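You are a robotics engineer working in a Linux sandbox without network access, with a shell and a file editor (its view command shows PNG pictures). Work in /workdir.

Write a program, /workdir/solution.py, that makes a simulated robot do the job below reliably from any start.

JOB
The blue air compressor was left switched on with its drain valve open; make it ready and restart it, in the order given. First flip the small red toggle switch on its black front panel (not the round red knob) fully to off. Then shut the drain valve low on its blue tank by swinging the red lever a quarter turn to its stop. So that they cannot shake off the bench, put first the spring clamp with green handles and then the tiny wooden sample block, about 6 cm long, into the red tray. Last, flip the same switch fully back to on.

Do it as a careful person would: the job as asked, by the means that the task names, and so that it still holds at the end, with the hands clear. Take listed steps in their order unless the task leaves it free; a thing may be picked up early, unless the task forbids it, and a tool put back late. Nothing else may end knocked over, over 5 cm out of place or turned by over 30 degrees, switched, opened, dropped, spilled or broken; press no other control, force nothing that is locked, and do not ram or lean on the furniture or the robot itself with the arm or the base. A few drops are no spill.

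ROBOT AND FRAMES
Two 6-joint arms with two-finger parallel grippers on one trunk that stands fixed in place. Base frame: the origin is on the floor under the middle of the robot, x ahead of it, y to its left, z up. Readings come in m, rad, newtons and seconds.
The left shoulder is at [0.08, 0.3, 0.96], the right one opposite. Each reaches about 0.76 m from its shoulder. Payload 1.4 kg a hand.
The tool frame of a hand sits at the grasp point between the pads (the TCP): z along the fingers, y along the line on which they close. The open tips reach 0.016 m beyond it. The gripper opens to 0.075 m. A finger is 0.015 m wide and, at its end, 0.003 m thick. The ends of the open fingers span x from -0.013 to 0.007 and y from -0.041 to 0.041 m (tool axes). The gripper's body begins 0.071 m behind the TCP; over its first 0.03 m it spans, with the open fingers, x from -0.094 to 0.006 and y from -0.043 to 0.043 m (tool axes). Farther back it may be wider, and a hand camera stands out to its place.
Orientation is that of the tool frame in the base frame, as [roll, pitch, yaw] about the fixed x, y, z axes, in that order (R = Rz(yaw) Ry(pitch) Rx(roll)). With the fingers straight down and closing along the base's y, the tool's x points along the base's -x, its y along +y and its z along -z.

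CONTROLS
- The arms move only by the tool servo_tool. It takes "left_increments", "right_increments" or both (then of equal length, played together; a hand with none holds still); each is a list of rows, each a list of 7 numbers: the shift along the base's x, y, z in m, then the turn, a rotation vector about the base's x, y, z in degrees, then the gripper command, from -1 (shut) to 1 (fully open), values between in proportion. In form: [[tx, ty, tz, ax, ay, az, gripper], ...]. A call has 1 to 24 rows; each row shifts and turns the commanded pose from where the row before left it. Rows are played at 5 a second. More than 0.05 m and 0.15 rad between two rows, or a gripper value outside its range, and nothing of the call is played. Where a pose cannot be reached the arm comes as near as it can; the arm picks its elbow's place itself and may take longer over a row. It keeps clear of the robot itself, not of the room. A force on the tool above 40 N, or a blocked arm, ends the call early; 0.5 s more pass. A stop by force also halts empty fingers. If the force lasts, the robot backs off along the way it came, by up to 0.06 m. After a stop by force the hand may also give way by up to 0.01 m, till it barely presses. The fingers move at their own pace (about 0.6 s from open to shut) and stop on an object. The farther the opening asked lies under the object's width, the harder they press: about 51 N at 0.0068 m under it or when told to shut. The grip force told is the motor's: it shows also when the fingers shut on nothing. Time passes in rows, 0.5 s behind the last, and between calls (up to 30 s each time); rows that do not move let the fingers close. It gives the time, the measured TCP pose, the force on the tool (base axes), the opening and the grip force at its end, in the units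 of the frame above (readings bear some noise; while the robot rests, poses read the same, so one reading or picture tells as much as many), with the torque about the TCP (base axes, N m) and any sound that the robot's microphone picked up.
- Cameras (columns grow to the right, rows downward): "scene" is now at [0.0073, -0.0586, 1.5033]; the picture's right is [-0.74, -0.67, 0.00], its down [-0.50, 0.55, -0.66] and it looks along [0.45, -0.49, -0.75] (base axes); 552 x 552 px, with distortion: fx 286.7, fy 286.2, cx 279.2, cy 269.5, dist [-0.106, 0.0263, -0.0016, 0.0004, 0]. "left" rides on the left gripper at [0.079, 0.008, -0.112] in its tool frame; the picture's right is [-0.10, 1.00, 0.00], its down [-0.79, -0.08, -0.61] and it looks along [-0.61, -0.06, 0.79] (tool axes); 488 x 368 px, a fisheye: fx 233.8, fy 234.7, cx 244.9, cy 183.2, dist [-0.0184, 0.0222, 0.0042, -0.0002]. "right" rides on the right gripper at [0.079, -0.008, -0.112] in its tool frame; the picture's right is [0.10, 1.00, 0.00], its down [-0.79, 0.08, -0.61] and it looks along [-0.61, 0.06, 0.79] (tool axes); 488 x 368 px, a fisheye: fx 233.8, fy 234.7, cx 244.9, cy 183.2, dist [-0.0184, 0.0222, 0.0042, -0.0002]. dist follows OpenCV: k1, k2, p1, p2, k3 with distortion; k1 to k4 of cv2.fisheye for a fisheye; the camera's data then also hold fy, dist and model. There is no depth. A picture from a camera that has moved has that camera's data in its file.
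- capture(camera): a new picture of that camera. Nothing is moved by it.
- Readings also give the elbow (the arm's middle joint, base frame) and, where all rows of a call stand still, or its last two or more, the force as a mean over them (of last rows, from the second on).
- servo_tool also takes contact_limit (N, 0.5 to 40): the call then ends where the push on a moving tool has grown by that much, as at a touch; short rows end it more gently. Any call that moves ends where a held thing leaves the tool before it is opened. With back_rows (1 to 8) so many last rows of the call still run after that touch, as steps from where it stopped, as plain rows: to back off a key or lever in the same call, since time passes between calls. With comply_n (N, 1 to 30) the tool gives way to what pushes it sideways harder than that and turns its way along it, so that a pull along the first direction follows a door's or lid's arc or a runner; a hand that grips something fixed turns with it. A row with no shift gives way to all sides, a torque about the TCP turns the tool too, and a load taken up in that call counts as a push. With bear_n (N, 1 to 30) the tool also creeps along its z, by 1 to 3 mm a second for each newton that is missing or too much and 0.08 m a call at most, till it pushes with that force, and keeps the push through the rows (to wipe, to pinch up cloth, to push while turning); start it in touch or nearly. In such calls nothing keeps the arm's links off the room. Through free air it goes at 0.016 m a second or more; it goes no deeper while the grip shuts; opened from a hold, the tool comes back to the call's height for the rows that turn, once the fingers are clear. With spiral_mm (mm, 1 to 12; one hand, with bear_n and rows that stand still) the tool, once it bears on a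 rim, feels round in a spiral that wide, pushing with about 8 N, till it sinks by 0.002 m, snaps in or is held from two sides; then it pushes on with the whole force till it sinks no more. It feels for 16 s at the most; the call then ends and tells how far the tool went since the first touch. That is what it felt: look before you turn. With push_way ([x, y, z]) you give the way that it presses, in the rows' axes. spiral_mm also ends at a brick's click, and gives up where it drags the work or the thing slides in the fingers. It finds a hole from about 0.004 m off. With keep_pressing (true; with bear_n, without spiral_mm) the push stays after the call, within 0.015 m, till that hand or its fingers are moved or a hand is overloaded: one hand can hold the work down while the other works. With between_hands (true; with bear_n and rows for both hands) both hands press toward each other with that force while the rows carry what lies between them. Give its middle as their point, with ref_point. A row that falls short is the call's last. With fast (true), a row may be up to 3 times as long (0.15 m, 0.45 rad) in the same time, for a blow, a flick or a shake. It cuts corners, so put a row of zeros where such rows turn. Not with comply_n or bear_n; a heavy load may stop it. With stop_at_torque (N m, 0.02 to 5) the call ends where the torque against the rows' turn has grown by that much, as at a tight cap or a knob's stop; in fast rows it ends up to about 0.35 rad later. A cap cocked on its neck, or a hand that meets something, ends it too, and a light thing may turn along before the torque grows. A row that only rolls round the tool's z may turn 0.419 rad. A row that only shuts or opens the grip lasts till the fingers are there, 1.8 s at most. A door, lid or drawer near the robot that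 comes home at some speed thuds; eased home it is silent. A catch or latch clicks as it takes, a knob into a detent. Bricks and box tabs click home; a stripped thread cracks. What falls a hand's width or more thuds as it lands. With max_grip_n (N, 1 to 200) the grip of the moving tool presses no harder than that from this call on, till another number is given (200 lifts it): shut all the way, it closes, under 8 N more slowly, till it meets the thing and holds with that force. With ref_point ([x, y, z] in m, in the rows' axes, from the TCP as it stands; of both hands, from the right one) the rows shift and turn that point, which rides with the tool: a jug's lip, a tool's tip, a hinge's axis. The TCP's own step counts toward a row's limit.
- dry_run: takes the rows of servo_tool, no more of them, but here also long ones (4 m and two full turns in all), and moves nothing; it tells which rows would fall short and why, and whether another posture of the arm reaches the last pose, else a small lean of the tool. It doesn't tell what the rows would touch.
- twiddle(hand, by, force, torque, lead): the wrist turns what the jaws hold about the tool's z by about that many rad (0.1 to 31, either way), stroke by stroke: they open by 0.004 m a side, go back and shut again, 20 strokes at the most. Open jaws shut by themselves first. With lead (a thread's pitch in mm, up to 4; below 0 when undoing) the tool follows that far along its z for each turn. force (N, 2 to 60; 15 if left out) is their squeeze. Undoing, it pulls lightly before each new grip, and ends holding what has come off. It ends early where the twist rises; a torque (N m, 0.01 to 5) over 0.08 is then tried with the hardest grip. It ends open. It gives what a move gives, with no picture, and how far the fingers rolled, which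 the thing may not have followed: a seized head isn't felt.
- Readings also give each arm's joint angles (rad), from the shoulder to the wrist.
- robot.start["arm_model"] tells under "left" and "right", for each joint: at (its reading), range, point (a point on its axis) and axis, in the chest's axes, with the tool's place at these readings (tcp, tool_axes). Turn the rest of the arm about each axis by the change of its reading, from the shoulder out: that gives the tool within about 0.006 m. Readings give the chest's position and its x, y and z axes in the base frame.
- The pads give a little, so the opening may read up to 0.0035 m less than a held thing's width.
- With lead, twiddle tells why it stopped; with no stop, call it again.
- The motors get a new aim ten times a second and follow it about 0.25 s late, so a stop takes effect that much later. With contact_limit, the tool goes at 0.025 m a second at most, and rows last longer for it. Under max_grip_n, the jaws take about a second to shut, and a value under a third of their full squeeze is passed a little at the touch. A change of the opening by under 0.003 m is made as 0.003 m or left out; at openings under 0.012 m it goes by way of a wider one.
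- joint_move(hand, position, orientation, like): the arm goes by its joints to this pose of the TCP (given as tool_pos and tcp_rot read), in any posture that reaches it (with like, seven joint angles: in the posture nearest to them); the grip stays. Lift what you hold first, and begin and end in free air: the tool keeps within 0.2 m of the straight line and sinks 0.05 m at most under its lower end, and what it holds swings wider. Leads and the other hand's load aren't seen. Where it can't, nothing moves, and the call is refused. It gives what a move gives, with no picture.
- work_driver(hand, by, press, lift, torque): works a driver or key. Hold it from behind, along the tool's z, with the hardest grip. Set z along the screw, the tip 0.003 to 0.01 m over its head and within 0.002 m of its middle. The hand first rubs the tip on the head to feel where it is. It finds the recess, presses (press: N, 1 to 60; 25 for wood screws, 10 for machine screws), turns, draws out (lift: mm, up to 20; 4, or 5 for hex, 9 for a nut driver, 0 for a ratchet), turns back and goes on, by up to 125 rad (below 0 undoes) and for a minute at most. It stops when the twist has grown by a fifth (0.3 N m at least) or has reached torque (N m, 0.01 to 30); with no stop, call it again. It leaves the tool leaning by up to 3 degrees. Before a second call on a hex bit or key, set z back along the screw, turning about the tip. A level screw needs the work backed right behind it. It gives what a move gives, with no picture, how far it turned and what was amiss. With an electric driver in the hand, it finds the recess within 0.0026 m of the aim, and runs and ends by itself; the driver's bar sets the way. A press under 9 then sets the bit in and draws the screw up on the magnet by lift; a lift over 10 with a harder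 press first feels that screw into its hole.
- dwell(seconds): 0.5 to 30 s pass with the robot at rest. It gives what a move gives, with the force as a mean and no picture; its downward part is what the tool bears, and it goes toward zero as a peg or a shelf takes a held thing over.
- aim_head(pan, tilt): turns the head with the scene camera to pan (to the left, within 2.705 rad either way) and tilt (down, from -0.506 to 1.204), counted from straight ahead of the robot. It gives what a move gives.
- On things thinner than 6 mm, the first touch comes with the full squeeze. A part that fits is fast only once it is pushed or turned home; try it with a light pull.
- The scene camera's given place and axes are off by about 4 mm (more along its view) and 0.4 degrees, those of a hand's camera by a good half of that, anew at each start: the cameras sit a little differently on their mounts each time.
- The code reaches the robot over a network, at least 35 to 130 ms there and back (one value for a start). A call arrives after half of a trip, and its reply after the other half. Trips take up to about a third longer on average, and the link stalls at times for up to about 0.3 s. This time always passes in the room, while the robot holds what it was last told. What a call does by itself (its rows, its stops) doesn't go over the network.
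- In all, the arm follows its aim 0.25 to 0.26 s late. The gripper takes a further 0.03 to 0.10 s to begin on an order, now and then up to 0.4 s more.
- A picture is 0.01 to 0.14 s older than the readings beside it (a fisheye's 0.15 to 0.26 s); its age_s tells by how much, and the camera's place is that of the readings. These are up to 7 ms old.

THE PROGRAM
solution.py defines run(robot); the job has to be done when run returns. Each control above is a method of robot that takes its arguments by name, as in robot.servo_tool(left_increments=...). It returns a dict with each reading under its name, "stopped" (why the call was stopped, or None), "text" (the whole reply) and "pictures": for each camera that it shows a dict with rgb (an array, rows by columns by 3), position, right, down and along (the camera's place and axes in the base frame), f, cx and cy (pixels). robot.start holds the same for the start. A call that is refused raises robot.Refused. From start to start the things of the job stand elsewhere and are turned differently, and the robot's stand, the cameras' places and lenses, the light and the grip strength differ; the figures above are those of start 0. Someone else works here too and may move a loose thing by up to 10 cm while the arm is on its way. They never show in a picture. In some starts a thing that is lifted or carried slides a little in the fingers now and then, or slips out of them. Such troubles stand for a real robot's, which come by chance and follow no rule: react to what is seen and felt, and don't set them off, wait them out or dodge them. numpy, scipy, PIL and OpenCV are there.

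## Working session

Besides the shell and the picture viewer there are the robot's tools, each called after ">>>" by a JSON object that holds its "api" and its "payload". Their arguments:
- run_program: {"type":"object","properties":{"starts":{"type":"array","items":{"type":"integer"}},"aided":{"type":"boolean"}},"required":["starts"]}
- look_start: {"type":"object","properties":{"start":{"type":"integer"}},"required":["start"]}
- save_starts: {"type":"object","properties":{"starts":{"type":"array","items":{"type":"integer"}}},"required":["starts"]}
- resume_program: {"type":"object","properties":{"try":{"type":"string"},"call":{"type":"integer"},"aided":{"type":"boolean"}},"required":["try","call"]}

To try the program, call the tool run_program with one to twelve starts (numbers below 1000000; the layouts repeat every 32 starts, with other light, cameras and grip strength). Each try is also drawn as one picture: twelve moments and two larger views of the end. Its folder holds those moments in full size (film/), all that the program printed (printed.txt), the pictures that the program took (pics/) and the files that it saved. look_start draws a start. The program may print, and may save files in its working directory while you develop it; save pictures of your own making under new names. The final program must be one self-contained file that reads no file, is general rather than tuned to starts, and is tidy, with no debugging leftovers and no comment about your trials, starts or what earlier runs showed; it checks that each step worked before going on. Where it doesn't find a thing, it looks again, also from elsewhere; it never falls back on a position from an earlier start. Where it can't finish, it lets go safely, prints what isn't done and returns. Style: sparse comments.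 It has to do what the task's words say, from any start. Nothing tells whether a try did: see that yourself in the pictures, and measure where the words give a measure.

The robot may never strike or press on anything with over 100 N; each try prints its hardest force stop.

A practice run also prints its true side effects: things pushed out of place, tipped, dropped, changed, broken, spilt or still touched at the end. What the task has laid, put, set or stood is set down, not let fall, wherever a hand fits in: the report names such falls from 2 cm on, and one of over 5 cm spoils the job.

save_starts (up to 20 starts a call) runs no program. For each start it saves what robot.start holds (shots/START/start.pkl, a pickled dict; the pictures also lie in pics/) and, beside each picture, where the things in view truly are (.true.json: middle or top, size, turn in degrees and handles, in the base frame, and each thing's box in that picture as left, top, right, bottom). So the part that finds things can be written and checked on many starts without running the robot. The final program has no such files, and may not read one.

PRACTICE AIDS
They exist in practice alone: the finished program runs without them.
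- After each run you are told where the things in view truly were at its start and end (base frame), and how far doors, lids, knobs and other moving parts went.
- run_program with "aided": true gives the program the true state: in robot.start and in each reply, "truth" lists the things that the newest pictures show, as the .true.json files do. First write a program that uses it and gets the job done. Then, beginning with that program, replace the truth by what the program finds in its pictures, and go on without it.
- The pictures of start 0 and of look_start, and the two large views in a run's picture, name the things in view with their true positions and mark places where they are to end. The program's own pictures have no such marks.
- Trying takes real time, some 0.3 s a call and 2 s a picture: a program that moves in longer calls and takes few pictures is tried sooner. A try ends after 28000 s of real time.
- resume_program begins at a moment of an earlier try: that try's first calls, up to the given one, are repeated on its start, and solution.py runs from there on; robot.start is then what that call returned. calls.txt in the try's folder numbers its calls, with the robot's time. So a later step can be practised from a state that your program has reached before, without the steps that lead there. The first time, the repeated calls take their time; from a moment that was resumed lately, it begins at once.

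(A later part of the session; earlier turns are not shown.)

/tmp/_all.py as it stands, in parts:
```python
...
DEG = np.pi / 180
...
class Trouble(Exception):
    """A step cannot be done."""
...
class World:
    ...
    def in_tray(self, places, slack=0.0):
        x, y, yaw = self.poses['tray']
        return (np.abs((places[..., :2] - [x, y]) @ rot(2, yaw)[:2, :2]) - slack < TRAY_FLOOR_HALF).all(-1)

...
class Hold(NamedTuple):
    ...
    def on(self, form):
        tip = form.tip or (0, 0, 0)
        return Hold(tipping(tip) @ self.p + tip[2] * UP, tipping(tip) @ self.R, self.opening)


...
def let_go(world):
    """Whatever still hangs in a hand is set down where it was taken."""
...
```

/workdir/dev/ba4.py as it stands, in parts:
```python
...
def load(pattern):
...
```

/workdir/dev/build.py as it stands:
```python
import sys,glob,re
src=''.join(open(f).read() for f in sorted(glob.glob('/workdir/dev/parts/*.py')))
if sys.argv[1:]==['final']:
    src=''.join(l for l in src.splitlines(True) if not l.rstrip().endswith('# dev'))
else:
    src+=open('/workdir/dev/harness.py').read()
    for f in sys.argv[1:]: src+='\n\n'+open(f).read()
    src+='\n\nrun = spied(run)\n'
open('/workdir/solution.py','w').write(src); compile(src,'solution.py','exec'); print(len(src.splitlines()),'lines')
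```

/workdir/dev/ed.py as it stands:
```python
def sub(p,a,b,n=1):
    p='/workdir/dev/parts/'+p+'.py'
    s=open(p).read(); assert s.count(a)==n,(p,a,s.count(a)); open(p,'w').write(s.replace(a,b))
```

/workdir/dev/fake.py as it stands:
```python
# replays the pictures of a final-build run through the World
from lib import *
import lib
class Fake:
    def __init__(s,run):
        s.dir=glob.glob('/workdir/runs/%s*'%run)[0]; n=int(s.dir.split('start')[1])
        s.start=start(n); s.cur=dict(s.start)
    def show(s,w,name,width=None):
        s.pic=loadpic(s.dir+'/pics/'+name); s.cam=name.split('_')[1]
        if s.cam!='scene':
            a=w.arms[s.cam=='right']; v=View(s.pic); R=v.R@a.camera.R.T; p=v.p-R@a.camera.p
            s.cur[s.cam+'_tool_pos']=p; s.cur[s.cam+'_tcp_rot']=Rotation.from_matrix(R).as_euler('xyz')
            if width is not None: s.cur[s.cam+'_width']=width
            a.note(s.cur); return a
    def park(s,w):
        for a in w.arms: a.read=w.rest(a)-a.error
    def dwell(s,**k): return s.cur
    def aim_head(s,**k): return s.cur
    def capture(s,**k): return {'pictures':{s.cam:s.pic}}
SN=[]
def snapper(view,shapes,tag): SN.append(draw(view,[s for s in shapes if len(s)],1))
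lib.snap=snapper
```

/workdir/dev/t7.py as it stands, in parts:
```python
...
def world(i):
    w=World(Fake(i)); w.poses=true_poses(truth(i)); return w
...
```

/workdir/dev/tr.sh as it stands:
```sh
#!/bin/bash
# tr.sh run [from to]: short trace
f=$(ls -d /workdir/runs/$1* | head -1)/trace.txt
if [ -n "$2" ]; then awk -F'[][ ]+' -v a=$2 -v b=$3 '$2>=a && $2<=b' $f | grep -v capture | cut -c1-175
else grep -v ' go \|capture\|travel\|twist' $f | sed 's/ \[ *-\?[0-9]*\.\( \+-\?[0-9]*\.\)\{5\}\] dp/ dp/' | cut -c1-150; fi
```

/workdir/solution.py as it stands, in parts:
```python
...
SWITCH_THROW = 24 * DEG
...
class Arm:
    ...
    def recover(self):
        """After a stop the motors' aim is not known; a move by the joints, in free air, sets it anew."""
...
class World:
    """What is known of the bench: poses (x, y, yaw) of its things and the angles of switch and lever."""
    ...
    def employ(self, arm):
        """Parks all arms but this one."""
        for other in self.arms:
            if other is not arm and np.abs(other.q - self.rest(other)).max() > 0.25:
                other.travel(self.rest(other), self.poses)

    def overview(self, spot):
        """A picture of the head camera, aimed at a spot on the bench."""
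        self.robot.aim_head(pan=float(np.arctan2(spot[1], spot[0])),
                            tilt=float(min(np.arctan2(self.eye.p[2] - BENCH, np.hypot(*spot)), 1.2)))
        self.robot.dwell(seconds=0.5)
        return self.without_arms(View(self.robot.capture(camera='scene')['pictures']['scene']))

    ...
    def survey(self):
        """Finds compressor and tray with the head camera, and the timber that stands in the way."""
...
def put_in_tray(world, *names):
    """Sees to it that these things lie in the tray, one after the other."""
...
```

```bash
cd /workdir/dev && python - <<'EOF'
from ed import sub
sub('80_carry', """        pose, leeway, options = world.poses[self.thing.name], 0.002 * min(world.setbacks, 2), []
        for margin, tilt in itertools.product((0.028, 0.016), [tilt for tilt in self.grip.tilts if tilt * self.tilt >= 0]):
            hold = self.hold(margin, tilt).on(world.forms[self.thing.name])
""", """        pose, form = world.poses[self.thing.name], world.forms[self.thing.name]
        tilts, leeway, options = [tilt for tilt in self.grip.tilts if tilt * self.tilt >= 0], 0.002 * min(world.setbacks, 2), []
        if self.grip.width < 0.012 and (form.tip or world.in_tray(pose)):  # a narrow handle turns in line with tilted jaws
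            tilts += [angle * DEG for angle in (-32, -22, -12, 12, 22, 32)]
        for margin, tilt in itertools.product((0.028, 0.016), tilts):
            hold = self.hold(margin, tilt).on(form)
""")
EOF
(timeout 560 python t74.py "[1,2,7,15]" 18 > /tmp/c0.txt & timeout 560 python t73.py | cut -c1-150 | grep -v "^spot" > /tmp/c1.txt; wait; cat /tmp/c0.txt /tmp/c1.txt)
```

```text
1 [0.56 0.  ]  2.0  3.0  1.4  1.4  1.5  2.3 |  3.2  2.6  1.6  2.2  0.3  2.2 |  3.4  3.0  3.0  3.4  3.4  2.9
2 [ 0.56 -0.1 ]  1.1  1.9  1.0  1.5  0.9  1.4 |  2.4  4.1  1.7  0.9  0.6  1.1 |  1.0  3.2  4.7  2.2  2.2  0.7
7 [0.6 0.4]  2.7  2.9  0.4  1.8  2.8  1.9 |  2.9  4.4  2.5  2.1  0.3  3.6 |  3.4  3.0  3.2   --  3.8  1.0
15 [ 0.56 -0.14]  0.8  0.5  0.8  2.3  0.4  0.3 |  2.3  0.9  2.2  2.8  2.6  1.2 |  0.7  0.4  2.1  1.7  1.7  3.8
139_right
look clamp right 0.95 [ 8.  3. 38.]  marks 5 [ 29. -17.   8. -19. -29.  10.] dp [-10.  20.   7.] change [-4. -2. -3.] off 136 -210 30
  pose [ 0.604 -0.053  4.839] tray [ 0.557 -0.093  1.584]
  options 230 takeable 27 layable 96 both 18
     right (-0.047, -0.028, 0.01) head 196 lean 0 tilt 0 take 2.74 lay inf
     right (-0.047, -0.028, 0.01) head 196 lean -8 tilt 0 take 2.75 lay inf
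     right (-0.047, -0.028, 0.01) head 196 lean -16 tilt 0 take 2.85 lay inf
     right (-0.047, -0.028, 0.01) head 16 lean 0 tilt 0 take 2.85 lay 9.80
     right (-0.047, -0.028, 0.01) head 16 lean -8 tilt 0 take 2.87 lay 12.35
     right (-0.047, -0.028, 0.01) head 16 lean 8 tilt 0 take 2.87 lay 8.17
carry clamp right cost 6.60 pick 2.99 lay 3.62 (best 1.75) lean -24 tilt 0 width 0.009  
146_left
look clamp left 0.85 [23.  4. 21.]  marks 6 [ 16.  -4.  11.  40. -16.  15.] dp [-2. 14. -9.] change [5. 0. 1.] off 141 -210 32
  pose [ 0.609 -0.053  4.861] tray [ 0.557 -0.093  1.584]
  options 230 takeable 26 layable 95 both 17
     right (-0.047, -0.028, 0.01) head 196 lean -16 tilt 0 take 2.84 lay inf
     right (-0.047, -0.028, 0.01) head 16 lean 0 tilt 0 take 2.85 lay 12.17
     right (-0.047, -0.028, 0.01) head 196 lean 0 tilt 0 take 2.85 lay inf
     right (-0.047, -0.028, 0.01) head 16 lean -8 tilt 0 take 2.87 lay 11.43
     right (-0.047, -0.028, 0.01) head 196 lean 8 tilt 0 take 2.87 lay inf
     right (-0.047, -0.028, 0.01) head 16 lean 8 tilt 0 take 2.87 lay 9.42
carry clamp right cost 7.01 pick 3.03 lay 3.98 (best 1.55) lean -24 tilt 0 width 0.009  
152_right
look clamp right 0.95 [ 7.  3. 40.]  marks 5 [ 30. -20.  15. -22. -28.  12.] dp [-10.  20.   7.] change [-6. -0. -1.] off 136 -210 30
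  pose [ 0.604 -0.053  4.838] tray [ 0.557 -0.093  1.584]
  options 230 takeable 28 layable 95 both 19
     right (-0.047, -0.028, 0.01) head 196 lean -8 tilt 0 take 2.76 lay inf
     right (-0.047, -0.028, 0.01) head 196 lean 0 tilt 0 take 2.79 lay inf
     right (-0.047, -0.028, 0.01) head 196 lean -16 tilt 0 take 2.85 lay inf
     right (-0.047, -0.028, 0.01) head 16 lean 0 tilt 0 take 2.85 lay 9.82
     right (-0.047, -0.028, 0.01) head 16 lean -8 tilt 0 take 2.87 lay 12.37
     right (-0.047, -0.028, 0.01) head 16 lean 8 tilt 0 take 2.87 lay 8.19
carry clamp right cost 6.63 pick 2.99 lay 3.65 (best 1.78) lean -24 tilt 0 width 0.009  
158_left
look clamp left 0.86 [23.  4. 22.]  marks 6 [ 17.  -5.  14.  38. -15.  16.] dp [-1. 15. -9.] change [6. 0. 2.] off 142 -210 32
  pose [ 0.61  -0.052  4.867] tray [ 0.557 -0.093  1.584]
  options 230 takeable 26 layable 94 both 16
     right (-0.047, -0.028, 0.01) head 196 lean 0 tilt 0 take 2.85 lay inf
     right (-0.047, -0.028, 0.01) head 16 lean 0 tilt 0 take 2.85 lay 12.19
     right (-0.047, -0.028, 0.01) head 16 lean -8 tilt 0 take 2.87 lay 11.43
     right (-0.047, -0.028, 0.01) head 16 lean 8 tilt 0 take 2.87 lay 9.44
     right (-0.047, -0.028, 0.01) head 196 lean 8 tilt 0 take 2.87 lay inf
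     right (-0.047, -0.028, 0.01) head 196 lean -8 tilt 0 take 2.87 lay inf
carry clamp right cost 7.03 pick 3.03 lay 4.00 (best 1.55) lean -24 tilt 0 width 0.009  
164_right
look clamp right 0.97 [15.  1. 33.]  marks 5 [ 27. -22.  23. -30. -30.  12.] dp [-9. 19.  6.] change [-5.  2. -1.] off 137 -208 31
  pose [ 0.604 -0.051  4.856] tray [ 0.557 -0.093  1.584]
  options 230 takeable 27 layable 95 both 18
     right (-0.047, -0.028, 0.01) head 196 lean 0 tilt 0 take 2.75 lay inf
     right (-0.047, -0.028, 0.01) head 196 lean -8 tilt 0 take 2.79 lay inf
     right (-0.047, -0.028, 0.01) head 16 lean 0 tilt 0 take 2.85 lay 11.13
     right (-0.047, -0.028, 0.01) head 16 lean -8 tilt 0 take 2.87 lay 12.42
     right (-0.047, -0.028, 0.01) head 16 lean 8 tilt 0 take 2.87 lay 8.23
     right (-0.047, -0.028, 0.01) head 196 lean -16 tilt 0 take 2.89 lay inf
carry clamp right cost 6.71 pick 3.03 lay 3.68 (best 1.80) lean -24 tilt 0 width 0.009  
168_right
look clamp right 0.93 [14.  2. 33.]  marks 5 [ 29. -24.  27. -31. -27.  10.] dp [-10.  19.   6.] change [-0. -0. -0.] off 136 -208 31
  pose [ 0.604 -0.051  4.854] tray [ 0.557 -0.093  1.584]
  options 230 takeable 27 layable 95 both 18
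     right (-0.047, -0.028, 0.01) head 196 lean 0 tilt 0 take 2.75 lay inf
     right (-0.047, -0.028, 0.01) head 196 lean -8 tilt 0 take 2.79 lay inf
     right (-0.047, -0.028, 0.01) head 16 lean 0 tilt 0 take 2.85 lay 15.22
     right (-0.047, -0.028, 0.01) head 16 lean -8 tilt 0 take 2.87 lay 12.42
     right (-0.047, -0.028, 0.01) head 16 lean 8 tilt 0 take 2.87 lay 9.56
     right (-0.047, -0.028, 0.01) head 196 lean 8 tilt 0 take 2.87 lay inf
carry clamp right cost 6.74 pick 3.03 lay 3.71 (best 1.82) lean -24 tilt 0 width 0.009  
```

```bash
cd /workdir && cat > dev/exp_retake.py <<'EOF'
def run(robot):
    start = dict(robot.start)
    start.setdefault('arm_model', pickle.load(open('/workdir/shots/1058/start.pkl', 'rb'))['arm_model']) if 'arm_model' not in start else None
    start['pictures'] = {c: robot.capture(camera=c)['pictures'][c] for c in ('left', 'right', 'scene')}
    robot.start = start
    world = World(robot)
    for arm in world.arms:
        arm.adrift = True
        arm.recover()
    world.angles = np.array([-SWITCH_THROW, 0.0]); world.handled = {'clamp'}; world.setbacks = 1
    world.centre = np.array([0.48, 0.05])
    world.survey()
    put_in_tray(world, 'clamp')
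    world.employ(None)
    world.overview(world.centre)
EOF
python dev/build.py dev/exp_retake.py; ls runs | tail -3
```

```text
1796 lines
048_start1080
048_start1082
048_start1083
```

>>> {"api": "resume_program", "payload": {"try": "048_start1058", "call": 108, "aided": true}}

```text
start 1058: the program ran to its end; ended at 329 s after 48 calls; force stops 0; side effects: none; picture: runs/050_start1058/film.png
truly, at the start (base frame, m): compressor switch middle [0.731, 0.03, 1.064], turned to 24.0 degrees (shut -24.0, open 24.0); tank drain valve middle [0.737, 0.06, 0.951], turned to 90.0 degrees (shut 0.0, open 90.0); spring clamp middle [0.493, 0.161, 0.89], turned -113.0 degrees; reject tray middle [0.558, -0.095, 0.91], turned 90.0 degrees; oak sample middle [0.409, -0.001, 0.889], turned 176.0 degrees; nailer safety nose middle [0.44, -0.242, 0.906], slid to -0.0 (shut 0.0, open 0.006); spring clamp handle middle [0.454, 0.168, 0.89], turned to -0.0 degrees (shut 0.0, open 38.0); brad nailer middle [0.537, -0.345, 0.906], turned 90.0 degrees; newel block middle [0.53, 0.35, 0.924], turned -10.0 degrees; nailer magazine middle [0.56, -0.251, 0.904], slid to 0.0 (shut 0.0, open 0.11); pulls drawer middle [0.564, -0.173, 0.761], slid to 0.0 (shut 0.0, open 0.328); hinges drawer middle [0.564, 0.443, 0.761], slid to 0.0 (shut 0.0, open 0.328); nailer magazine catch middle [0.625, -0.236, 0.906], turned to -0.0 degrees (shut 0.0, open 14.0); niche back middle [0.43, -0.7, 0.886], turned -93.0 degrees
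truly, at the end (base frame, m): compressor switch middle [0.731, 0.03, 1.052], turned to -24.0 degrees (shut -24.0, open 24.0); tank drain valve middle [0.738, 0.04, 0.931], turned to -0.0 degrees (shut 0.0, open 90.0); spring clamp middle [0.526, -0.128, 0.894], turned -136.0 degrees; reject tray middle [0.561, -0.095, 0.91], turned 89.0 degrees; oak sample middle [0.409, -0.001, 0.889], turned 176.0 degrees; vise jaw middle [0.32, 0.65, 0.955], slid to 0.0493 (shut 0.0, open 0.1); vise screw middle [0.251, 0.618, 0.888], turned to 3547.5 degrees (shut 0.0, open 7200.0); nailer trigger middle [0.494, -0.365, 0.906], slid to -0.0 (shut 0.0, open 0.006); brad nailer middle [0.537, -0.345, 0.906], turned 90.0 degrees; nailer safety nose middle [0.44, -0.242, 0.906], slid to -0.0 (shut 0.0, open 0.006); newel block middle [0.53, 0.35, 0.924], turned -10.0 degrees; niche back middle [0.43, -0.7, 0.886], turned -93.0 degrees; nailer magazine middle [0.56, -0.251, 0.904], slid to 0.0 (shut 0.0, open 0.11); staple gun lever middle [0.631, -0.754, 1.004], turned to -0.0 degrees (shut 0.0, open 24.0)
truly, parts that move: compressor switch turns from -24 (shut) to 24 (open) degrees: 24 at the start, -24 to 24 on the way, -24 at the end; tank drain valve turns from 0 (shut) to 90 (open) degrees: 90 at the start, -0 to 90 on the way, -0 at the end; nailer safety nose slides from 0 (shut) to 6 (open) mm: -0 at the start, -0 to -0 on the way, -0 at the end; spring clamp handle turns from 0 (shut) to 38 (open) degrees: -0 at the start, -0 to -0 on the way, -0 at the end; nailer magazine slides from 0 (shut) to 110 (open) mm: 0 at the start, 0 to 0 on the way, 0 at the end; pulls drawer slides from 0 (shut) to 328 (open) mm: 0 at the start, 0 to 0 on the way, 0 at the end; hinges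 drawer slides from 0 (shut) to 328 (open) mm: 0 at the start, 0 to 0 on the way, 0 at the end; nailer magazine catch turns from 0 (shut) to 14 (open) degrees: -0 at the start, -0 to -0 on the way, -0 at the end
```

```bash
cd /workdir && bash dev/tr.sh 050_start1058 | cut -c1-170; cd dev && python - <<'EOF'
from ed import sub
sub('80_carry', """        world.setbacks += 1
        let_go(world)
    raise Trouble('the %s did not get into the tray' % names[-1])""", """        world.setbacks += 1
        let_go(world)
        if len(world.refuted) > 4:
            break
    raise Trouble('the %s did not get into the tray' % names[-1])""")
EOF
cp -r parts parts_v32; diff -r parts_v31 parts; cd ..; python dev/build.py
```

```text
[ 11 190.7] spot tray [0.65 0.   0.   0.  ] off -1 6 1
[ 11 190.7] spot timber [0. 0. 0. 0.] 
[ 11 190.7] spot timber [0. 0. 0. 0.] 
[ 11 190.7] spot clamp [0.55 0.52 0.   0.  ] off 25 6 -5
[ 11 190.7] spot block [0.97 0.95 0.95 0.94] off -1 5 1
[ 14 222.9] spot tray [0.65 0.   0.   0.  ] off -1 6 1
[ 14 222.9] spot timber [0. 0. 0. 0.] 
[ 14 222.9] spot block [0.98 0.96 0.96 0.96] off -1 5 1
[ 14 222.9] spot clamp [0.53 0.53 0.   0.  ] off 50 14 -12
[ 14 222.9] lookout right 0.83 [ 0.65  0.81  0.47  1.17  0.15 -1.74]
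[ 18 260.4] look clamp right 0.96 [16. -1. 34.]  marks 5 dp [-12.  21.   8.] change [-13.   3.  11.] off 37 17 -1
[ 18 260.4] spot timber [0. 0. 0. 0.] 
[ 18 260.4] carry clamp right cost 6.60 pick 3.03 lay 3.58 (best 1.94) lean -24 tilt 0 width 0.009  
[ 21 282.6] look clamp right 1.04 [21.  3. 31.]  marks 5 dp [-9. 18. 21.] change [ 3.  4. -0.] off 40 21 -1
[ 21 282.6] spot timber [0.89 0.   0.   0.  ] off -14 -10 21
[ 24 286.6] look clamp right 0.90 [27. 13. 25.]  marks 6 dp [-5. 14. 12.] change [6. 7. 2.] off 46 28 1
[ 31 300.4] gripped clamp tilt -38 0.0103 [1. 0. 4.] [1.  0.3 0.5]
[ 32 302.2] lifted clamp 0.0099
[ 32 302.2] berth [-0.014 -0.038  2.618] 7.48
[ 35 308.8] look tray right 1.09 []  marks 5 dp [ 5. 14.  7.] change [6. 3. 0.] off 2 5 2
[ 35 308.8] berth [-0.021 -0.053  2.356] 10.16
[ 39 317.1] down 0.0099 [ 2.  2. 11.] [-1.9 -0.6  5.1]
[ 44 322.1] look clamp right 1.08 []  marks 6 dp [ 5. 13.  6.] change [-3. -4. -0.] off 38 -26 2
diff -r parts_v31/30_vision.py parts/30_vision.py
261c261
< def woody(view, corners, brightness, most_red):
---
> def woody(view, corners, brightness, most_red, cast):
268c268
<     warm = (r > 0.92 * np.maximum(g, b)) & ((b < 0.95 * r) | (r > 250))
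---
>     warm = (g < (1.09 + cast) * r) & ((b < (0.95 + cast) * r) | (r > 250))
272c272
< def rating(view, thing, pose, floor=0.0):
---
> def rating(view, thing, pose, floor=0.0, trusted=False):
277c277,278
<     if not (woody(view, top, 0.6, 0.5) and woody(view, body, 0.2, np.inf)):
---
>     cast = 0.25 * trusted  # a cold light makes wood as grey as metal; that passes only where the block is known to lie
>     if not (woody(view, top, 0.6, 0.5, cast) and woody(view, body, 0.2, np.inf, cast)):
diff -r parts_v31/60_world.py parts/60_world.py
130c130
<     def belief(self, view, thing, pose):
---
>     def belief(self, view, thing, pose, trusted=False):
144c144,145
<         return rating(view.without(screens + self.others(thing.name, 'tray', 'timber', 'block'), 0), thing, pose, self.floor(pose))
---
>         view = view.without(screens + self.others(thing.name, 'tray', 'timber', 'block'), 0)
>         return rating(view, thing, pose, self.floor(pose), trusted)
187a189
>         trusted = not self.hunch and all(np.hypot(*(near - place)[:2]) > 0.03 for place in self.refuted)
194,195c196,198
<             expected = np.hypot(*(x[6:8] - near[:2])) < 0.025 and abs(wrap(x[8] - near[2], thing.period)) < 0.2
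<             score = self.belief(views(x[:6]), thing, x[6:]) + 0.15 * expected
---
>             close = np.hypot(*(x[6:8] - near[:2])) < 0.025
>             expected = close and abs(wrap(x[8] - near[2], thing.period)) < 0.2
>             score = self.belief(views(x[:6]), thing, x[6:], close and trusted) + 0.15 * expected
diff -r parts_v31/80_carry.py parts/80_carry.py
73,75c73,78
<         pose, leeway, options = world.poses[self.thing.name], 0.002 * min(world.setbacks, 2), []
<         for margin, tilt in itertools.product((0.028, 0.016), [tilt for tilt in self.grip.tilts if tilt * self.tilt >= 0]):
<             hold = self.hold(margin, tilt).on(world.forms[self.thing.name])
---
>         pose, form = world.poses[self.thing.name], world.forms[self.thing.name]
>         tilts, leeway, options = [tilt for tilt in self.grip.tilts if tilt * self.tilt >= 0], 0.002 * min(world.setbacks, 2), []
>         if self.grip.width < 0.012 and (form.tip or world.in_tray(pose)):  # a narrow handle turns in line with tilted jaws
>             tilts += [angle * DEG for angle in (-32, -22, -12, 12, 22, 32)]
>         for margin, tilt in itertools.product((0.028, 0.016), tilts):
>             hold = self.hold(margin, tilt).on(form)
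351a355,356
>         if len(world.refuted) > 4:
>             break
1781 lines
```

>>> {"api": "run_program", "payload": {"starts": [1083], "aided": true}}

```text
start 1083: the program ran to its end; ended at 342 s after 202 calls; force stops 0; side effects: none; picture: runs/051_start1083/film.png
truly, at the start (base frame, m): compressor switch middle [0.731, -0.07, 1.064], turned to 24.0 degrees (shut -24.0, open 24.0); tank drain valve middle [0.737, -0.04, 0.951], turned to 90.0 degrees (shut 0.0, open 90.0); spring clamp middle [0.547, 0.1, 0.89], turned 41.0 degrees; reject tray middle [0.558, -0.195, 0.91], turned 90.0 degrees; oak sample middle [0.419, -0.149, 0.889], turned 173.0 degrees; vise screw middle [0.251, 0.518, 0.888], turned to 3547.5 degrees (shut 0.0, open 7200.0); newel block middle [0.53, 0.25, 0.924], turned -10.0 degrees; brad nailer middle [0.537, -0.445, 0.906], turned 90.0 degrees; vise jaw middle [0.32, 0.55, 0.955], slid to 0.0493 (shut 0.0, open 0.1); nailer magazine middle [0.56, -0.351, 0.904], slid to 0.0 (shut 0.0, open 0.11); hinges drawer middle [0.564, 0.343, 0.761], slid to 0.0 (shut 0.0, open 0.328); pulls drawer middle [0.564, -0.273, 0.761], slid to 0.0 (shut 0.0, open 0.328); spring clamp handle middle [0.58, 0.076, 0.89], turned to -0.0 degrees (shut 0.0, open 38.0)
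truly, at the end (base frame, m): compressor switch middle [0.731, -0.07, 1.064], turned to 24.0 degrees (shut -24.0, open 24.0); tank drain valve middle [0.738, -0.059, 0.931], turned to -0.0 degrees (shut 0.0, open 90.0); spring clamp middle [0.596, -0.176, 0.894], turned -59.0 degrees; reject tray middle [0.558, -0.195, 0.91], turned 90.0 degrees; oak sample middle [0.529, -0.256, 0.893], turned -180.0 degrees; vise jaw middle [0.32, 0.55, 0.955], slid to 0.0493 (shut 0.0, open 0.1); vise screw middle [0.251, 0.518, 0.888], turned to 3547.5 degrees (shut 0.0, open 7200.0); nailer trigger middle [0.494, -0.465, 0.906], slid to -0.0 (shut 0.0, open 0.006); brad nailer middle [0.537, -0.445, 0.906], turned 90.0 degrees; nailer safety nose middle [0.44, -0.342, 0.906], slid to -0.0 (shut 0.0, open 0.006); nailer magazine middle [0.56, -0.351, 0.904], slid to 0.0 (shut 0.0, open 0.11); newel block middle [0.53, 0.25, 0.924], turned -10.0 degrees; niche back middle [0.43, -0.8, 0.886], turned -93.0 degrees; nailer magazine catch middle [0.625, -0.336, 0.906], turned to -0.0 degrees (shut 0.0, open 14.0); mixing cup middle [0.42, 0.86, 0.93], turned -90.0 degrees
truly, parts that move: compressor switch turns from -24 (shut) to 24 (open) degrees: 24 at the start, -24 to 24 on the way, 24 at the end; tank drain valve turns from 0 (shut) to 90 (open) degrees: 90 at the start, -0 to 90 on the way, -0 at the end; vise screw turns from 0 (shut) to 7200 (open) degrees: 3547.5 at the start, 3547.5 to 3547.5 on the way, 3547.5 at the end; vise jaw slides from 0 (shut) to 100 (open) mm: 49.3 at the start, 49.3 to 49.3 on the way, 49.3 at the end; nailer magazine slides from 0 (shut) to 110 (open) mm: 0 at the start, 0 to 0 on the way, 0 at the end; hinges drawer slides from 0 (shut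) to 328 (open) mm: 0 at the start, 0 to 0 on the way, 0 at the end; pulls drawer slides from 0 (shut) to 328 (open) mm: 0 at the start, 0 to 0 on the way, 0 at the end; spring clamp handle turns from 0 (shut) to 38 (open) degrees: -0 at the start, -0 to -0 on the way, -0 at the end
Done: switch off
Done: drain valve shut
Done: clamp into the tray
Done: block into the tray
Done: switch on
```

```bash
cd /workdir && bash dev/tr.sh 051_start1083 | grep "look block\|carry block" | cut -c1-130; python dev/build.py final && cp solution.py dev/final_v4.py; grep -n "trace\|snap(\|# dev\|truth\|open(\|pickle" solution.py; awk 'length>135' solution.py | wc -l
```

```text
[149 245.0] carry block right cost 0.64 pick 0.42 lay 0.23 (best 0.06) lean -16 tilt 0 width 0.029  
[152 276.5] look block right 1.08 []  marks 6 dp [6. 1. 1.] change [ 1. -1. -2.] off 7 -3 0
[155 279.2] look block right 1.08 []  marks 6 dp [7. 0. 1.] change [ 0.  0. -1.] off 7 -3 -1
[178 306.1] look block right 1.04 []  marks 6 dp [ 5. -1.  1.] change [ 1.  1. -0.] off 6 -1 -1
1659 lines
0
```

>>> {"api": "run_program", "payload": {"starts": [1100,1101,1102,1103,1104,1105,1106,1107,1108,1109,1110,1111]}}

```text
start 1100: the program ran to its end; ended at 295 s after 186 calls; force stops 0; side effects: none; picture: runs/052_start1100/film.png
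truly, at the start (base frame, m): compressor switch middle [0.637, 0.609, 1.064], turned to 24.0 degrees (shut -24.0, open 24.0); tank drain valve middle [0.621, 0.634, 0.951], turned to 90.0 degrees (shut 0.0, open 90.0); spring clamp middle [0.301, 0.554, 0.89], turned -138.0 degrees; reject tray middle [0.603, 0.398, 0.91], turned 135.0 degrees; nailer safety nose middle [0.624, 0.211, 0.906], slid to -0.0 (shut 0.0, open 0.006); pulls drawer middle [0.662, 0.347, 0.761], slid to 0.0 (shut 0.0, open 0.328); nailer magazine middle [0.714, 0.289, 0.904], slid to 0.0 (shut 0.0, open 0.11)
truly, at the end (base frame, m): compressor switch middle [0.637, 0.609, 1.064], turned to 24.0 degrees (shut -24.0, open 24.0); tank drain valve middle [0.634, 0.621, 0.931], turned to -0.0 degrees (shut 0.0, open 90.0); spring clamp middle [0.595, 0.357, 0.894], turned 165.0 degrees; reject tray middle [0.602, 0.4, 0.91], turned 135.0 degrees; oak sample middle [0.584, 0.462, 0.893], turned -135.0 degrees; vise jaw middle [-0.092, 0.757, 0.955], slid to 0.0493 (shut 0.0, open 0.1); vise screw middle [-0.118, 0.685, 0.888], turned to 3547.5 degrees (shut 0.0, open 7200.0); newel block middle [0.269, 0.693, 0.924], turned 35.0 degrees
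truly, parts that move: compressor switch turns from -24 (shut) to 24 (open) degrees: 24 at the start, -24 to 24 on the way, 24 at the end; tank drain valve turns from 0 (shut) to 90 (open) degrees: 90 at the start, -0 to 90 on the way, -0 at the end; nailer safety nose slides from 0 (shut) to 6 (open) mm: -0 at the start, -0 to -0 on the way, -0 at the end; pulls drawer slides from 0 (shut) to 328 (open) mm: 0 at the start, 0 to 0 on the way, 0 at the end; nailer magazine slides from 0 (shut) to 110 (open) mm: 0 at the start, 0 to 0 on the way, 0 at the end; air regulator knob turns from -90 (shut) to 90 (open) degrees: 45 at the start, 45 to 45 on the way, 45 at the end; vise jaw slides from 0 (shut) to 100 (open) mm: 49.3 at the start, 49.3 to 49.3 on the way, 49.3 at the end; vise screw turns from 0 (shut) to 7200 (open) degrees: 3547.5 at the start, 3547.5 to 3547.5 on the way, 3547.5 at the end
Done: switch off
Done: drain valve shut
Done: clamp into the tray
Done: block into the tray
Done: switch on

start 1101: the program ran to its end; ended at 384 s after 195 calls; force stops 0; side effects: none; picture: runs/052_start1101/film.png
truly, at the start (base frame, m): compressor switch middle [0.731, -0.07, 1.064], turned to 24.0 degrees (shut -24.0, open 24.0); tank drain valve middle [0.737, -0.04, 0.951], turned to 90.0 degrees (shut 0.0, open 90.0); spring clamp middle [0.39, 0.114, 0.89], turned 62.0 degrees; reject tray middle [0.558, -0.195, 0.91], turned 90.0 degrees; oak sample middle [0.434, -0.184, 0.889], turned 71.0 degrees; vise screw middle [0.251, 0.518, 0.888], turned to 3547.5 degrees (shut 0.0, open 7200.0); spring clamp handle middle [0.429, 0.102, 0.89], turned to -0.0 degrees (shut 0.0, open 38.0); newel block middle [0.53, 0.25, 0.924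], turned -10.0 degrees; brad nailer middle [0.537, -0.445, 0.906], turned 90.0 degrees; nailer magazine middle [0.56, -0.351, 0.904], slid to 0.0 (shut 0.0, open 0.11); vise jaw middle [0.32, 0.55, 0.955], slid to 0.0493 (shut 0.0, open 0.1); pulls drawer middle [0.564, -0.273, 0.761], slid to 0.0 (shut 0.0, open 0.328); hinges drawer middle [0.564, 0.343, 0.761], slid to 0.0 (shut 0.0, open 0.328)
truly, at the end (base frame, m): compressor switch middle [0.731, -0.07, 1.064], turned to 24.0 degrees (shut -24.0, open 24.0); tank drain valve middle [0.738, -0.06, 0.931], turned to -0.0 degrees (shut 0.0, open 90.0); spring clamp middle [0.614, -0.215, 0.894], turned -75.0 degrees; reject tray middle [0.558, -0.195, 0.91], turned 90.0 degrees; oak sample middle [0.531, -0.259, 0.893], turned 0.0 degrees; vise jaw middle [0.32, 0.55, 0.955], slid to 0.0493 (shut 0.0, open 0.1); nailer trigger middle [0.494, -0.465, 0.906], slid to -0.0 (shut 0.0, open 0.006); brad nailer middle [0.537, -0.445, 0.906], turned 90.0 degrees; vise screw middle [0.251, 0.518, 0.888], turned to 3547.5 degrees (shut 0.0, open 7200.0); nailer safety nose middle [0.44, -0.342, 0.906], slid to -0.0 (shut 0.0, open 0.006); nailer magazine middle [0.56, -0.351, 0.904], slid to 0.0 (shut 0.0, open 0.11); newel block middle [0.53, 0.25, 0.924], turned -10.0 degrees; niche back middle [0.43, -0.8, 0.886], turned -93.0 degrees
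truly, parts that move: compressor switch turns from -24 (shut) to 24 (open) degrees: 24 at the start, -24 to 24 on the way, 24 at the end; tank drain valve turns from 0 (shut) to 90 (open) degrees: 90 at the start, -0 to 90 on the way, -0 at the end; vise screw turns from 0 (shut) to 7200 (open) degrees: 3547.5 at the start, 3547.5 to 3547.5 on the way, 3547.5 at the end; spring clamp handle turns from 0 (shut) to 38 (open) degrees: -0 at the start, -0 to -0 on the way, -0 at the end; nailer magazine slides from 0 (shut) to 110 (open) mm: 0 at the start, 0 to 0 on the way, 0 at the end; vise jaw slides from 0 (shut) to 100 (open) mm: 49.3 at the start, 49.3 to 49.3 on the way, 49.3 at the end; pulls drawer slides from 0 (shut) to 328 (open) mm: 0 at the start, 0 to 0 on the way, 0 at the end; hinges drawer slides from 0 (shut) to 328 (open) mm: 0 at the start, 0 to 0 on the way, 0 at the end
Done: switch off
Done: drain valve shut
Trying again: the clamp slipped
Done: clamp into the tray
Done: block into the tray
Done: switch on

start 1102: the program ran to its end; ended at 384 s after 209 calls; force stops 0; side effects: none; picture: runs/052_start1102/film.png
truly, at the start (base frame, m): compressor switch middle [0.731, -0.02, 1.064], turned to 24.0 degrees (shut -24.0, open 24.0); tank drain valve middle [0.737, 0.01, 0.951], turned to 90.0 degrees (shut 0.0, open 90.0); spring clamp middle [0.491, 0.13, 0.89], turned 14.0 degrees; reject tray middle [0.558, -0.145, 0.91], turned 90.0 degrees; oak sample middle [0.392, 0.046, 0.889], turned -131.0 degrees; nailer safety nose middle [0.44, -0.292, 0.906], slid to -0.0 (shut 0.0, open 0.006); brad nailer middle [0.537, -0.395, 0.906], turned 90.0 degrees; newel block middle [0.53, 0.3, 0.924], turned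 -10.0 degrees; nailer magazine middle [0.56, -0.301, 0.904], slid to 0.0 (shut 0.0, open 0.11); spring clamp handle middle [0.509, 0.093, 0.89], turned to -0.0 degrees (shut 0.0, open 38.0); pulls drawer middle [0.564, -0.223, 0.761], slid to 0.0 (shut 0.0, open 0.328); hinges drawer middle [0.564, 0.393, 0.761], slid to 0.0 (shut 0.0, open 0.328)
truly, at the end (base frame, m): compressor switch middle [0.732, -0.021, 1.064], turned to 24.0 degrees (shut -24.0, open 24.0); tank drain valve middle [0.738, -0.01, 0.931], turned to -0.0 degrees (shut 0.0, open 90.0); spring clamp middle [0.563, -0.15, 0.894], turned 76.0 degrees; reject tray middle [0.558, -0.145, 0.91], turned 90.0 degrees; oak sample middle [0.533, -0.092, 0.893], turned 165.0 degrees; vise jaw middle [0.32, 0.6, 0.955], slid to 0.0493 (shut 0.0, open 0.1); nailer trigger middle [0.494, -0.415, 0.906], slid to -0.0 (shut 0.0, open 0.006); brad nailer middle [0.537, -0.395, 0.906], turned 90.0 degrees; vise screw middle [0.251, 0.568, 0.888], turned to 3547.5 degrees (shut 0.0, open 7200.0); nailer safety nose middle [0.44, -0.292, 0.906], slid to -0.0 (shut 0.0, open 0.006); nailer magazine middle [0.56, -0.301, 0.904], slid to 0.0 (shut 0.0, open 0.11); newel block middle [0.53, 0.3, 0.924], turned -10.0 degrees; niche back middle [0.43, -0.75, 0.886], turned -93.0 degrees; nailer magazine catch middle [0.625, -0.286, 0.906], turned to -0.0 degrees (shut 0.0, open 14.0)
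truly, parts that move: compressor switch turns from -24 (shut) to 24 (open) degrees: 24 at the start, -24 to 24 on the way, 24 at the end; tank drain valve turns from 0 (shut) to 90 (open) degrees: 90 at the start, -0 to 90 on the way, -0 at the end; nailer safety nose slides from 0 (shut) to 6 (open) mm: -0 at the start, -0 to -0 on the way, -0 at the end; nailer magazine slides from 0 (shut) to 110 (open) mm: 0 at the start, 0 to 0 on the way, 0 at the end; spring clamp handle turns from 0 (shut) to 38 (open) degrees: -0 at the start, -0 to -0 on the way, -0 at the end; pulls drawer slides from 0 (shut) to 328 (open) mm: 0 at the start, 0 to 0 on the way, 0 at the end; hinges drawer slides from 0 (shut) to 328 (open) mm: 0 at the start, 0 to 0 on the way, 0 at the end; safety valve ring slides from 0 (shut) to 8 (open) mm: -0 at the start, -0 to -0 on the way, -0 at the end
Done: switch off
Done: drain valve shut
Trying again: the clamp slipped
Trying again: the clamp slipped
Done: clamp into the tray
Done: block into the tray
Done: switch on

start 1103: the program ran to its end; ended at 318 s after 189 calls; force stops 0; side effects: none; picture: runs/052_start1103/film.png
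truly, at the start (base frame, m): compressor switch middle [0.731, -0.02, 1.064], turned to 24.0 degrees (shut -24.0, open 24.0); tank drain valve middle [0.737, 0.01, 0.951], turned to 90.0 degrees (shut 0.0, open 90.0); spring clamp middle [0.47, 0.168, 0.89], turned -112.0 degrees; reject tray middle [0.558, -0.145, 0.91], turned 90.0 degrees; oak sample middle [0.385, -0.052, 0.889], turned -27.0 degrees; nailer safety nose middle [0.44, -0.292, 0.906], slid to -0.0 (shut 0.0, open 0.006); spring clamp handle middle [0.43, 0.175, 0.89], turned to -0.0 degrees (shut 0.0, open 38.0); newel block middle [0.53, 0.3, 0.924], turned -10.0 degrees; brad nailer middle [0.537, -0.395, 0.906], turned 90.0 degrees; nailer magazine middle [0.56, -0.301, 0.904], slid to 0.0 (shut 0.0, open 0.11); vise screw middle [0.251, 0.568, 0.888], turned to 3547.5 degrees (shut 0.0, open 7200.0); pulls drawer middle [0.564, -0.223, 0.761], slid to 0.0 (shut 0.0, open 0.328); hinges drawer middle [0.564, 0.393, 0.761], slid to 0.0 (shut 0.0, open 0.328); vise jaw middle [0.32, 0.6, 0.955], slid to 0.0493 (shut 0.0, open 0.1)
truly, at the end (base frame, m): compressor switch middle [0.731, -0.02, 1.064], turned to 24.0 degrees (shut -24.0, open 24.0); tank drain valve middle [0.738, -0.009, 0.931], turned to -0.0 degrees (shut 0.0, open 90.0); spring clamp middle [0.608, -0.136, 0.894], turned -89.0 degrees; reject tray middle [0.558, -0.145, 0.91], turned 90.0 degrees; oak sample middle [0.52, -0.185, 0.893], turned -90.0 degrees; vise jaw middle [0.32, 0.6, 0.955], slid to 0.0493 (shut 0.0, open 0.1); nailer trigger middle [0.494, -0.415, 0.906], slid to -0.0 (shut 0.0, open 0.006); brad nailer middle [0.537, -0.395, 0.906], turned 90.0 degrees; vise screw middle [0.251, 0.568, 0.888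], turned to 3547.5 degrees (shut 0.0, open 7200.0); nailer safety nose middle [0.44, -0.292, 0.906], slid to -0.0 (shut 0.0, open 0.006); nailer magazine middle [0.56, -0.301, 0.904], slid to 0.0 (shut 0.0, open 0.11); newel block middle [0.53, 0.3, 0.924], turned -10.0 degrees; niche back middle [0.43, -0.75, 0.886], turned -93.0 degrees; nailer magazine catch middle [0.625, -0.286, 0.906], turned to -0.0 degrees (shut 0.0, open 14.0)
truly, parts that move: compressor switch turns from -24 (shut) to 24 (open) degrees: 24 at the start, -24 to 24 on the way, 24 at the end; tank drain valve turns from 0 (shut) to 90 (open) degrees: 90 at the start, -0 to 90 on the way, -0 at the end; nailer safety nose slides from 0 (shut) to 6 (open) mm: -0 at the start, -0 to -0 on the way, -0 at the end; spring clamp handle turns from 0 (shut) to 38 (open) degrees: -0 at the start, -0 to -0 on the way, -0 at the end; nailer magazine slides from 0 (shut) to 110 (open) mm: 0 at the start, 0 to 0 on the way, 0 at the end; vise screw turns from 0 (shut) to 7200 (open) degrees: 3547.5 at the start, 3547.5 to 3547.5 on the way, 3547.5 at the end; pulls drawer slides from 0 (shut) to 328 (open) mm: 0 at the start, 0 to 0 on the way, 0 at the end; hinges drawer slides from 0 (shut) to 328 (open) mm: 0 at the start, 0 to 0 on the way, 0 at the end
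Done: switch off
Done: drain valve shut
Done: clamp into the tray
Done: block into the tray
Done: switch on

start 1104: the program ran to its end; ended at 328 s after 173 calls; force stops 0; side effects: none; picture: runs/052_start1104/film.png
truly, at the start (base frame, m): compressor switch middle [0.681, -0.12, 1.064], turned to 24.0 degrees (shut -24.0, open 24.0); tank drain valve middle [0.687, -0.09, 0.951], turned to 90.0 degrees (shut 0.0, open 90.0); spring clamp middle [0.463, -0.01, 0.89], turned 18.0 degrees; reject tray middle [0.463, -0.272, 0.91], turned 0.0 degrees; oak sample middle [0.301, -0.164, 0.889], turned 65.0 degrees; vise jaw middle [0.27, 0.5, 0.955], slid to 0.0493 (shut 0.0, open 0.1); vise screw middle [0.201, 0.468, 0.888], turned to 3547.5 degrees (shut 0.0, open 7200.0); nailer magazine middle [0.51, -0.401, 0.904], slid to 0.0 (shut 0.0, open 0.11); nailer magazine catch middle [0.575, -0.386, 0.906], turned to -0.0 degrees (shut 0.0, open 14.0); nailer safety nose middle [0.39, -0.392, 0.906], slid to -0.0 (shut 0.0, open 0.006); nailer trigger middle [0.444, -0.515, 0.906], slid to -0.0 (shut 0.0, open 0.006); brad nailer middle [0.487, -0.495, 0.906], turned 90.0 degrees; pulls drawer middle [0.514, -0.323, 0.761], slid to 0.0 (shut 0.0, open 0.328); spring clamp handle middle [0.484, -0.045, 0.89], turned to -0.0 degrees (shut 0.0, open 38.0); air regulator knob middle [0.685, -0.03, 1.058], turned to 45.0 degrees (shut -90.0, open 90.0); newel block middle [0.48, 0.2, 0.924], turned -10.0 degrees
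truly, at the end (base frame, m): compressor switch middle [0.681, -0.12, 1.064], turned to 24.0 degrees (shut -24.0, open 24.0); tank drain valve middle [0.688, -0.11, 0.931], turned to -0.0 degrees (shut 0.0, open 90.0); spring clamp middle [0.462, -0.272, 0.894], turned -16.0 degrees; reject tray middle [0.463, -0.272, 0.91], turned 0.0 degrees; oak sample middle [0.501, -0.223, 0.893], turned 0.0 degrees; vise jaw middle [0.27, 0.5, 0.955], slid to 0.0493 (shut 0.0, open 0.1); nailer trigger middle [0.444, -0.515, 0.906], slid to -0.0 (shut 0.0, open 0.006); brad nailer middle [0.487, -0.495, 0.906], turned 90.0 degrees; nailer safety nose middle [0.39, -0.392, 0.906], slid to -0.0 (shut 0.0, open 0.006); vise screw middle [0.201, 0.468, 0.888], turned to 3547.5 degrees (shut 0.0, open 7200.0); nailer magazine middle [0.51, -0.401, 0.904], slid to 0.0 (shut 0.0, open 0.11); newel block middle [0.48, 0.2, 0.924], turned -10.0 degrees; spring clamp handle middle [0.459, -0.313, 0.894], turned to -0.0 degrees (shut 0.0, open 38.0); nailer magazine catch middle [0.575, -0.386, 0.906], turned to -0.0 degrees (shut 0.0, open 14.0); mixing cup middle [0.37, 0.81, 0.93], turned -90.0 degrees; hinges drawer middle [0.514, 0.293, 0.761], slid to 0.0 (shut 0.0, open 0.328)
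truly, parts that move: compressor switch turns from -24 (shut) to 24 (open) degrees: 24 at the start, -24 to 24 on the way, 24 at the end; tank drain valve turns from 0 (shut) to 90 (open) degrees: 90 at the start, -0 to 90 on the way, -0 at the end; vise jaw slides from 0 (shut) to 100 (open) mm: 49.3 at the start, 49.3 to 49.3 on the way, 49.3 at the end; vise screw turns from 0 (shut) to 7200 (open) degrees: 3547.5 at the start, 3547.5 to 3547.5 on the way, 3547.5 at the end; nailer magazine slides from 0 (shut) to 110 (open) mm: 0 at the start, 0 to 0 on the way, 0 at the end; nailer magazine catch turns from 0 (shut) to 14 (open) degrees: -0 at the start, -0 to -0 on the way, -0 at the end; nailer safety nose slides from 0 (shut) to 6 (open) mm: -0 at the start, -0 to -0 on the way, -0 at the end; nailer trigger slides from 0 (shut) to 6 (open) mm: -0 at the start, -0 to -0 on the way, -0 at the end
Done: switch off
Done: drain valve shut
Done: clamp into the tray
Done: block into the tray
Done: switch on

start 1105: the program ran to its end; ended at 386 s after 208 calls; force stops 0; side effects: none; picture: runs/052_start1105/film.png
truly, at the start (base frame, m): tank drain valve middle [0.55, 0.705, 0.951], turned to 90.0 degrees (shut 0.0, open 90.0); spring clamp middle [0.25, 0.494, 0.89], turned -49.0 degrees; reject tray middle [0.532, 0.469, 0.91], turned 135.0 degrees; oak sample middle [0.39, 0.427, 0.889], turned -120.0 degrees; spring clamp handle middle [0.226, 0.462, 0.89], turned to -0.0 degrees (shut 0.0, open 38.0); pulls drawer middle [0.592, 0.418, 0.761], slid to 0.0 (shut 0.0, open 0.328); nailer magazine middle [0.643, 0.36, 0.904], slid to 0.0 (shut 0.0, open 0.11); brad nailer middle [0.694, 0.277, 0.906], turned 135.0 degrees
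truly, at the end (base frame, m): compressor switch middle [0.567, 0.68, 1.064], turned to 24.0 degrees (shut -24.0, open 24.0); tank drain valve middle [0.564, 0.692, 0.931], turned to -0.0 degrees (shut 0.0, open 90.0); spring clamp middle [0.542, 0.471, 0.894], turned 120.0 degrees; reject tray middle [0.532, 0.469, 0.91], turned 135.0 degrees; oak sample middle [0.487, 0.477, 0.893], turned 120.0 degrees; newel block middle [0.198, 0.764, 0.924], turned 35.0 degrees; vise jaw middle [-0.162, 0.828, 0.955], slid to 0.0493 (shut 0.0, open 0.1); vise screw middle [-0.189, 0.756, 0.888], turned to 3547.5 degrees (shut 0.0, open 7200.0)
truly, parts that move: tank drain valve turns from 0 (shut) to 90 (open) degrees: 90 at the start, -0 to 90 on the way, -0 at the end; spring clamp handle turns from 0 (shut) to 38 (open) degrees: -0 at the start, -0 to -0 on the way, -0 at the end; pulls drawer slides from 0 (shut) to 328 (open) mm: 0 at the start, 0 to 0 on the way, 0 at the end; nailer magazine slides from 0 (shut) to 110 (open) mm: 0 at the start, 0 to 0 on the way, 0 at the end; safety valve ring slides from 0 (shut) to 8 (open) mm: -0 at the start, -0 to -0 on the way, -0 at the end; vise jaw slides from 0 (shut) to 100 (open) mm: 49.3 at the start, 49.3 to 49.3 on the way, 49.3 at the end; air regulator knob turns from -90 (shut) to 90 (open) degrees: 45 at the start, 45 to 45 on the way, 45 at the end; vise screw turns from 0 (shut) to 7200 (open) degrees: 3547.5 at the start, 3547.5 to 3547.5 on the way, 3547.5 at the end
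Done: switch off
Done: drain valve shut
Done: clamp into the tray
Done: block into the tray
Done: switch on

start 1106: the program ran to its end; ended at 321 s after 189 calls; force stops 0; side effects: none; picture: runs/052_start1106/film.png
truly, at the start (base frame, m): compressor switch middle [0.681, 0.03, 1.064], turned to 24.0 degrees (shut -24.0, open 24.0); tank drain valve middle [0.687, 0.06, 0.951], turned to 90.0 degrees (shut 0.0, open 90.0); spring clamp middle [0.374, 0.169, 0.89], turned 67.0 degrees; reject tray middle [0.508, -0.095, 0.91], turned 90.0 degrees; oak sample middle [0.352, -0.025, 0.889], turned -144.0 degrees; newel block middle [0.48, 0.35, 0.924], turned -10.0 degrees; spring clamp handle middle [0.414, 0.162, 0.89], turned to -0.0 degrees (shut 0.0, open 38.0); nailer trigger middle [0.444, -0.365, 0.906], slid to -0.0 (shut 0.0, open 0.006); brad nailer middle [0.487, -0.345, 0.906], turned 90.0 degrees; nailer safety nose middle [0.39, -0.242, 0.906], slid to -0.0 (shut 0.0, open 0.006); niche back middle [0.38, -0.7, 0.886], turned -93.0 degrees; nailer magazine middle [0.51, -0.251, 0.904], slid to 0.0 (shut 0.0, open 0.11); vise jaw middle [0.27, 0.65, 0.955], slid to 0.0493 (shut 0.0, open 0.1); vise screw middle [0.201, 0.618, 0.888], turned to 3547.5 degrees (shut 0.0, open 7200.0); hinges drawer middle [0.514, 0.443, 0.761], slid to 0.0 (shut 0.0, open 0.328); safety valve ring middle [0.675, 0.22, 1.058], slid to -0.0 (shut 0.0, open 0.008)
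truly, at the end (base frame, m): compressor switch middle [0.681, 0.03, 1.064], turned to 24.0 degrees (shut -24.0, open 24.0); tank drain valve middle [0.687, 0.041, 0.931], turned to -0.0 degrees (shut 0.0, open 90.0); spring clamp middle [0.517, -0.1, 0.894], turned 76.0 degrees; reject tray middle [0.508, -0.095, 0.91], turned 90.0 degrees; oak sample middle [0.494, -0.044, 0.893], turned -90.0 degrees; vise jaw middle [0.27, 0.65, 0.955], slid to 0.0493 (shut 0.0, open 0.1); brad nailer middle [0.487, -0.345, 0.906], turned 90.0 degrees; nailer trigger middle [0.444, -0.365, 0.906], slid to -0.0 (shut 0.0, open 0.006); nailer safety nose middle [0.39, -0.242, 0.906], slid to -0.0 (shut 0.0, open 0.006); vise screw middle [0.201, 0.618, 0.888], turned to 3547.5 degrees (shut 0.0, open 7200.0); nailer magazine middle [0.51, -0.251, 0.904], slid to 0.0 (shut 0.0, open 0.11); newel block middle [0.48, 0.35, 0.924], turned -10.0 degrees; nailer magazine catch middle [0.575, -0.236, 0.906], turned to -0.0 degrees (shut 0.0, open 14.0); niche back middle [0.38, -0.7, 0.886], turned -93.0 degrees; staple gun lever middle [0.581, -0.754, 1.004], turned to -0.0 degrees (shut 0.0, open 24.0)
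truly, parts that move: compressor switch turns from -24 (shut) to 24 (open) degrees: 24 at the start, -24 to 24 on the way, 24 at the end; tank drain valve turns from 0 (shut) to 90 (open) degrees: 90 at the start, -0 to 90 on the way, -0 at the end; spring clamp handle turns from 0 (shut) to 38 (open) degrees: -0 at the start, -0 to -0 on the way, -0 at the end; nailer trigger slides from 0 (shut) to 6 (open) mm: -0 at the start, -0 to -0 on the way, -0 at the end; nailer safety nose slides from 0 (shut) to 6 (open) mm: -0 at the start, -0 to -0 on the way, -0 at the end; nailer magazine slides from 0 (shut) to 110 (open) mm: 0 at the start, 0 to 0 on the way, 0 at the end; vise jaw slides from 0 (shut) to 100 (open) mm: 49.3 at the start, 49.3 to 49.3 on the way, 49.3 at the end; vise screw turns from 0 (shut) to 7200 (open) degrees: 3547.5 at the start, 3547.5 to 3547.5 on the way, 3547.5 at the end
Done: switch off
Done: drain valve shut
Done: clamp into the tray
Done: block into the tray
Done: switch on

start 1107: the program ran to its end; ended at 310 s after 171 calls; force stops 0; side effects: none; picture: runs/052_start1107/film.png
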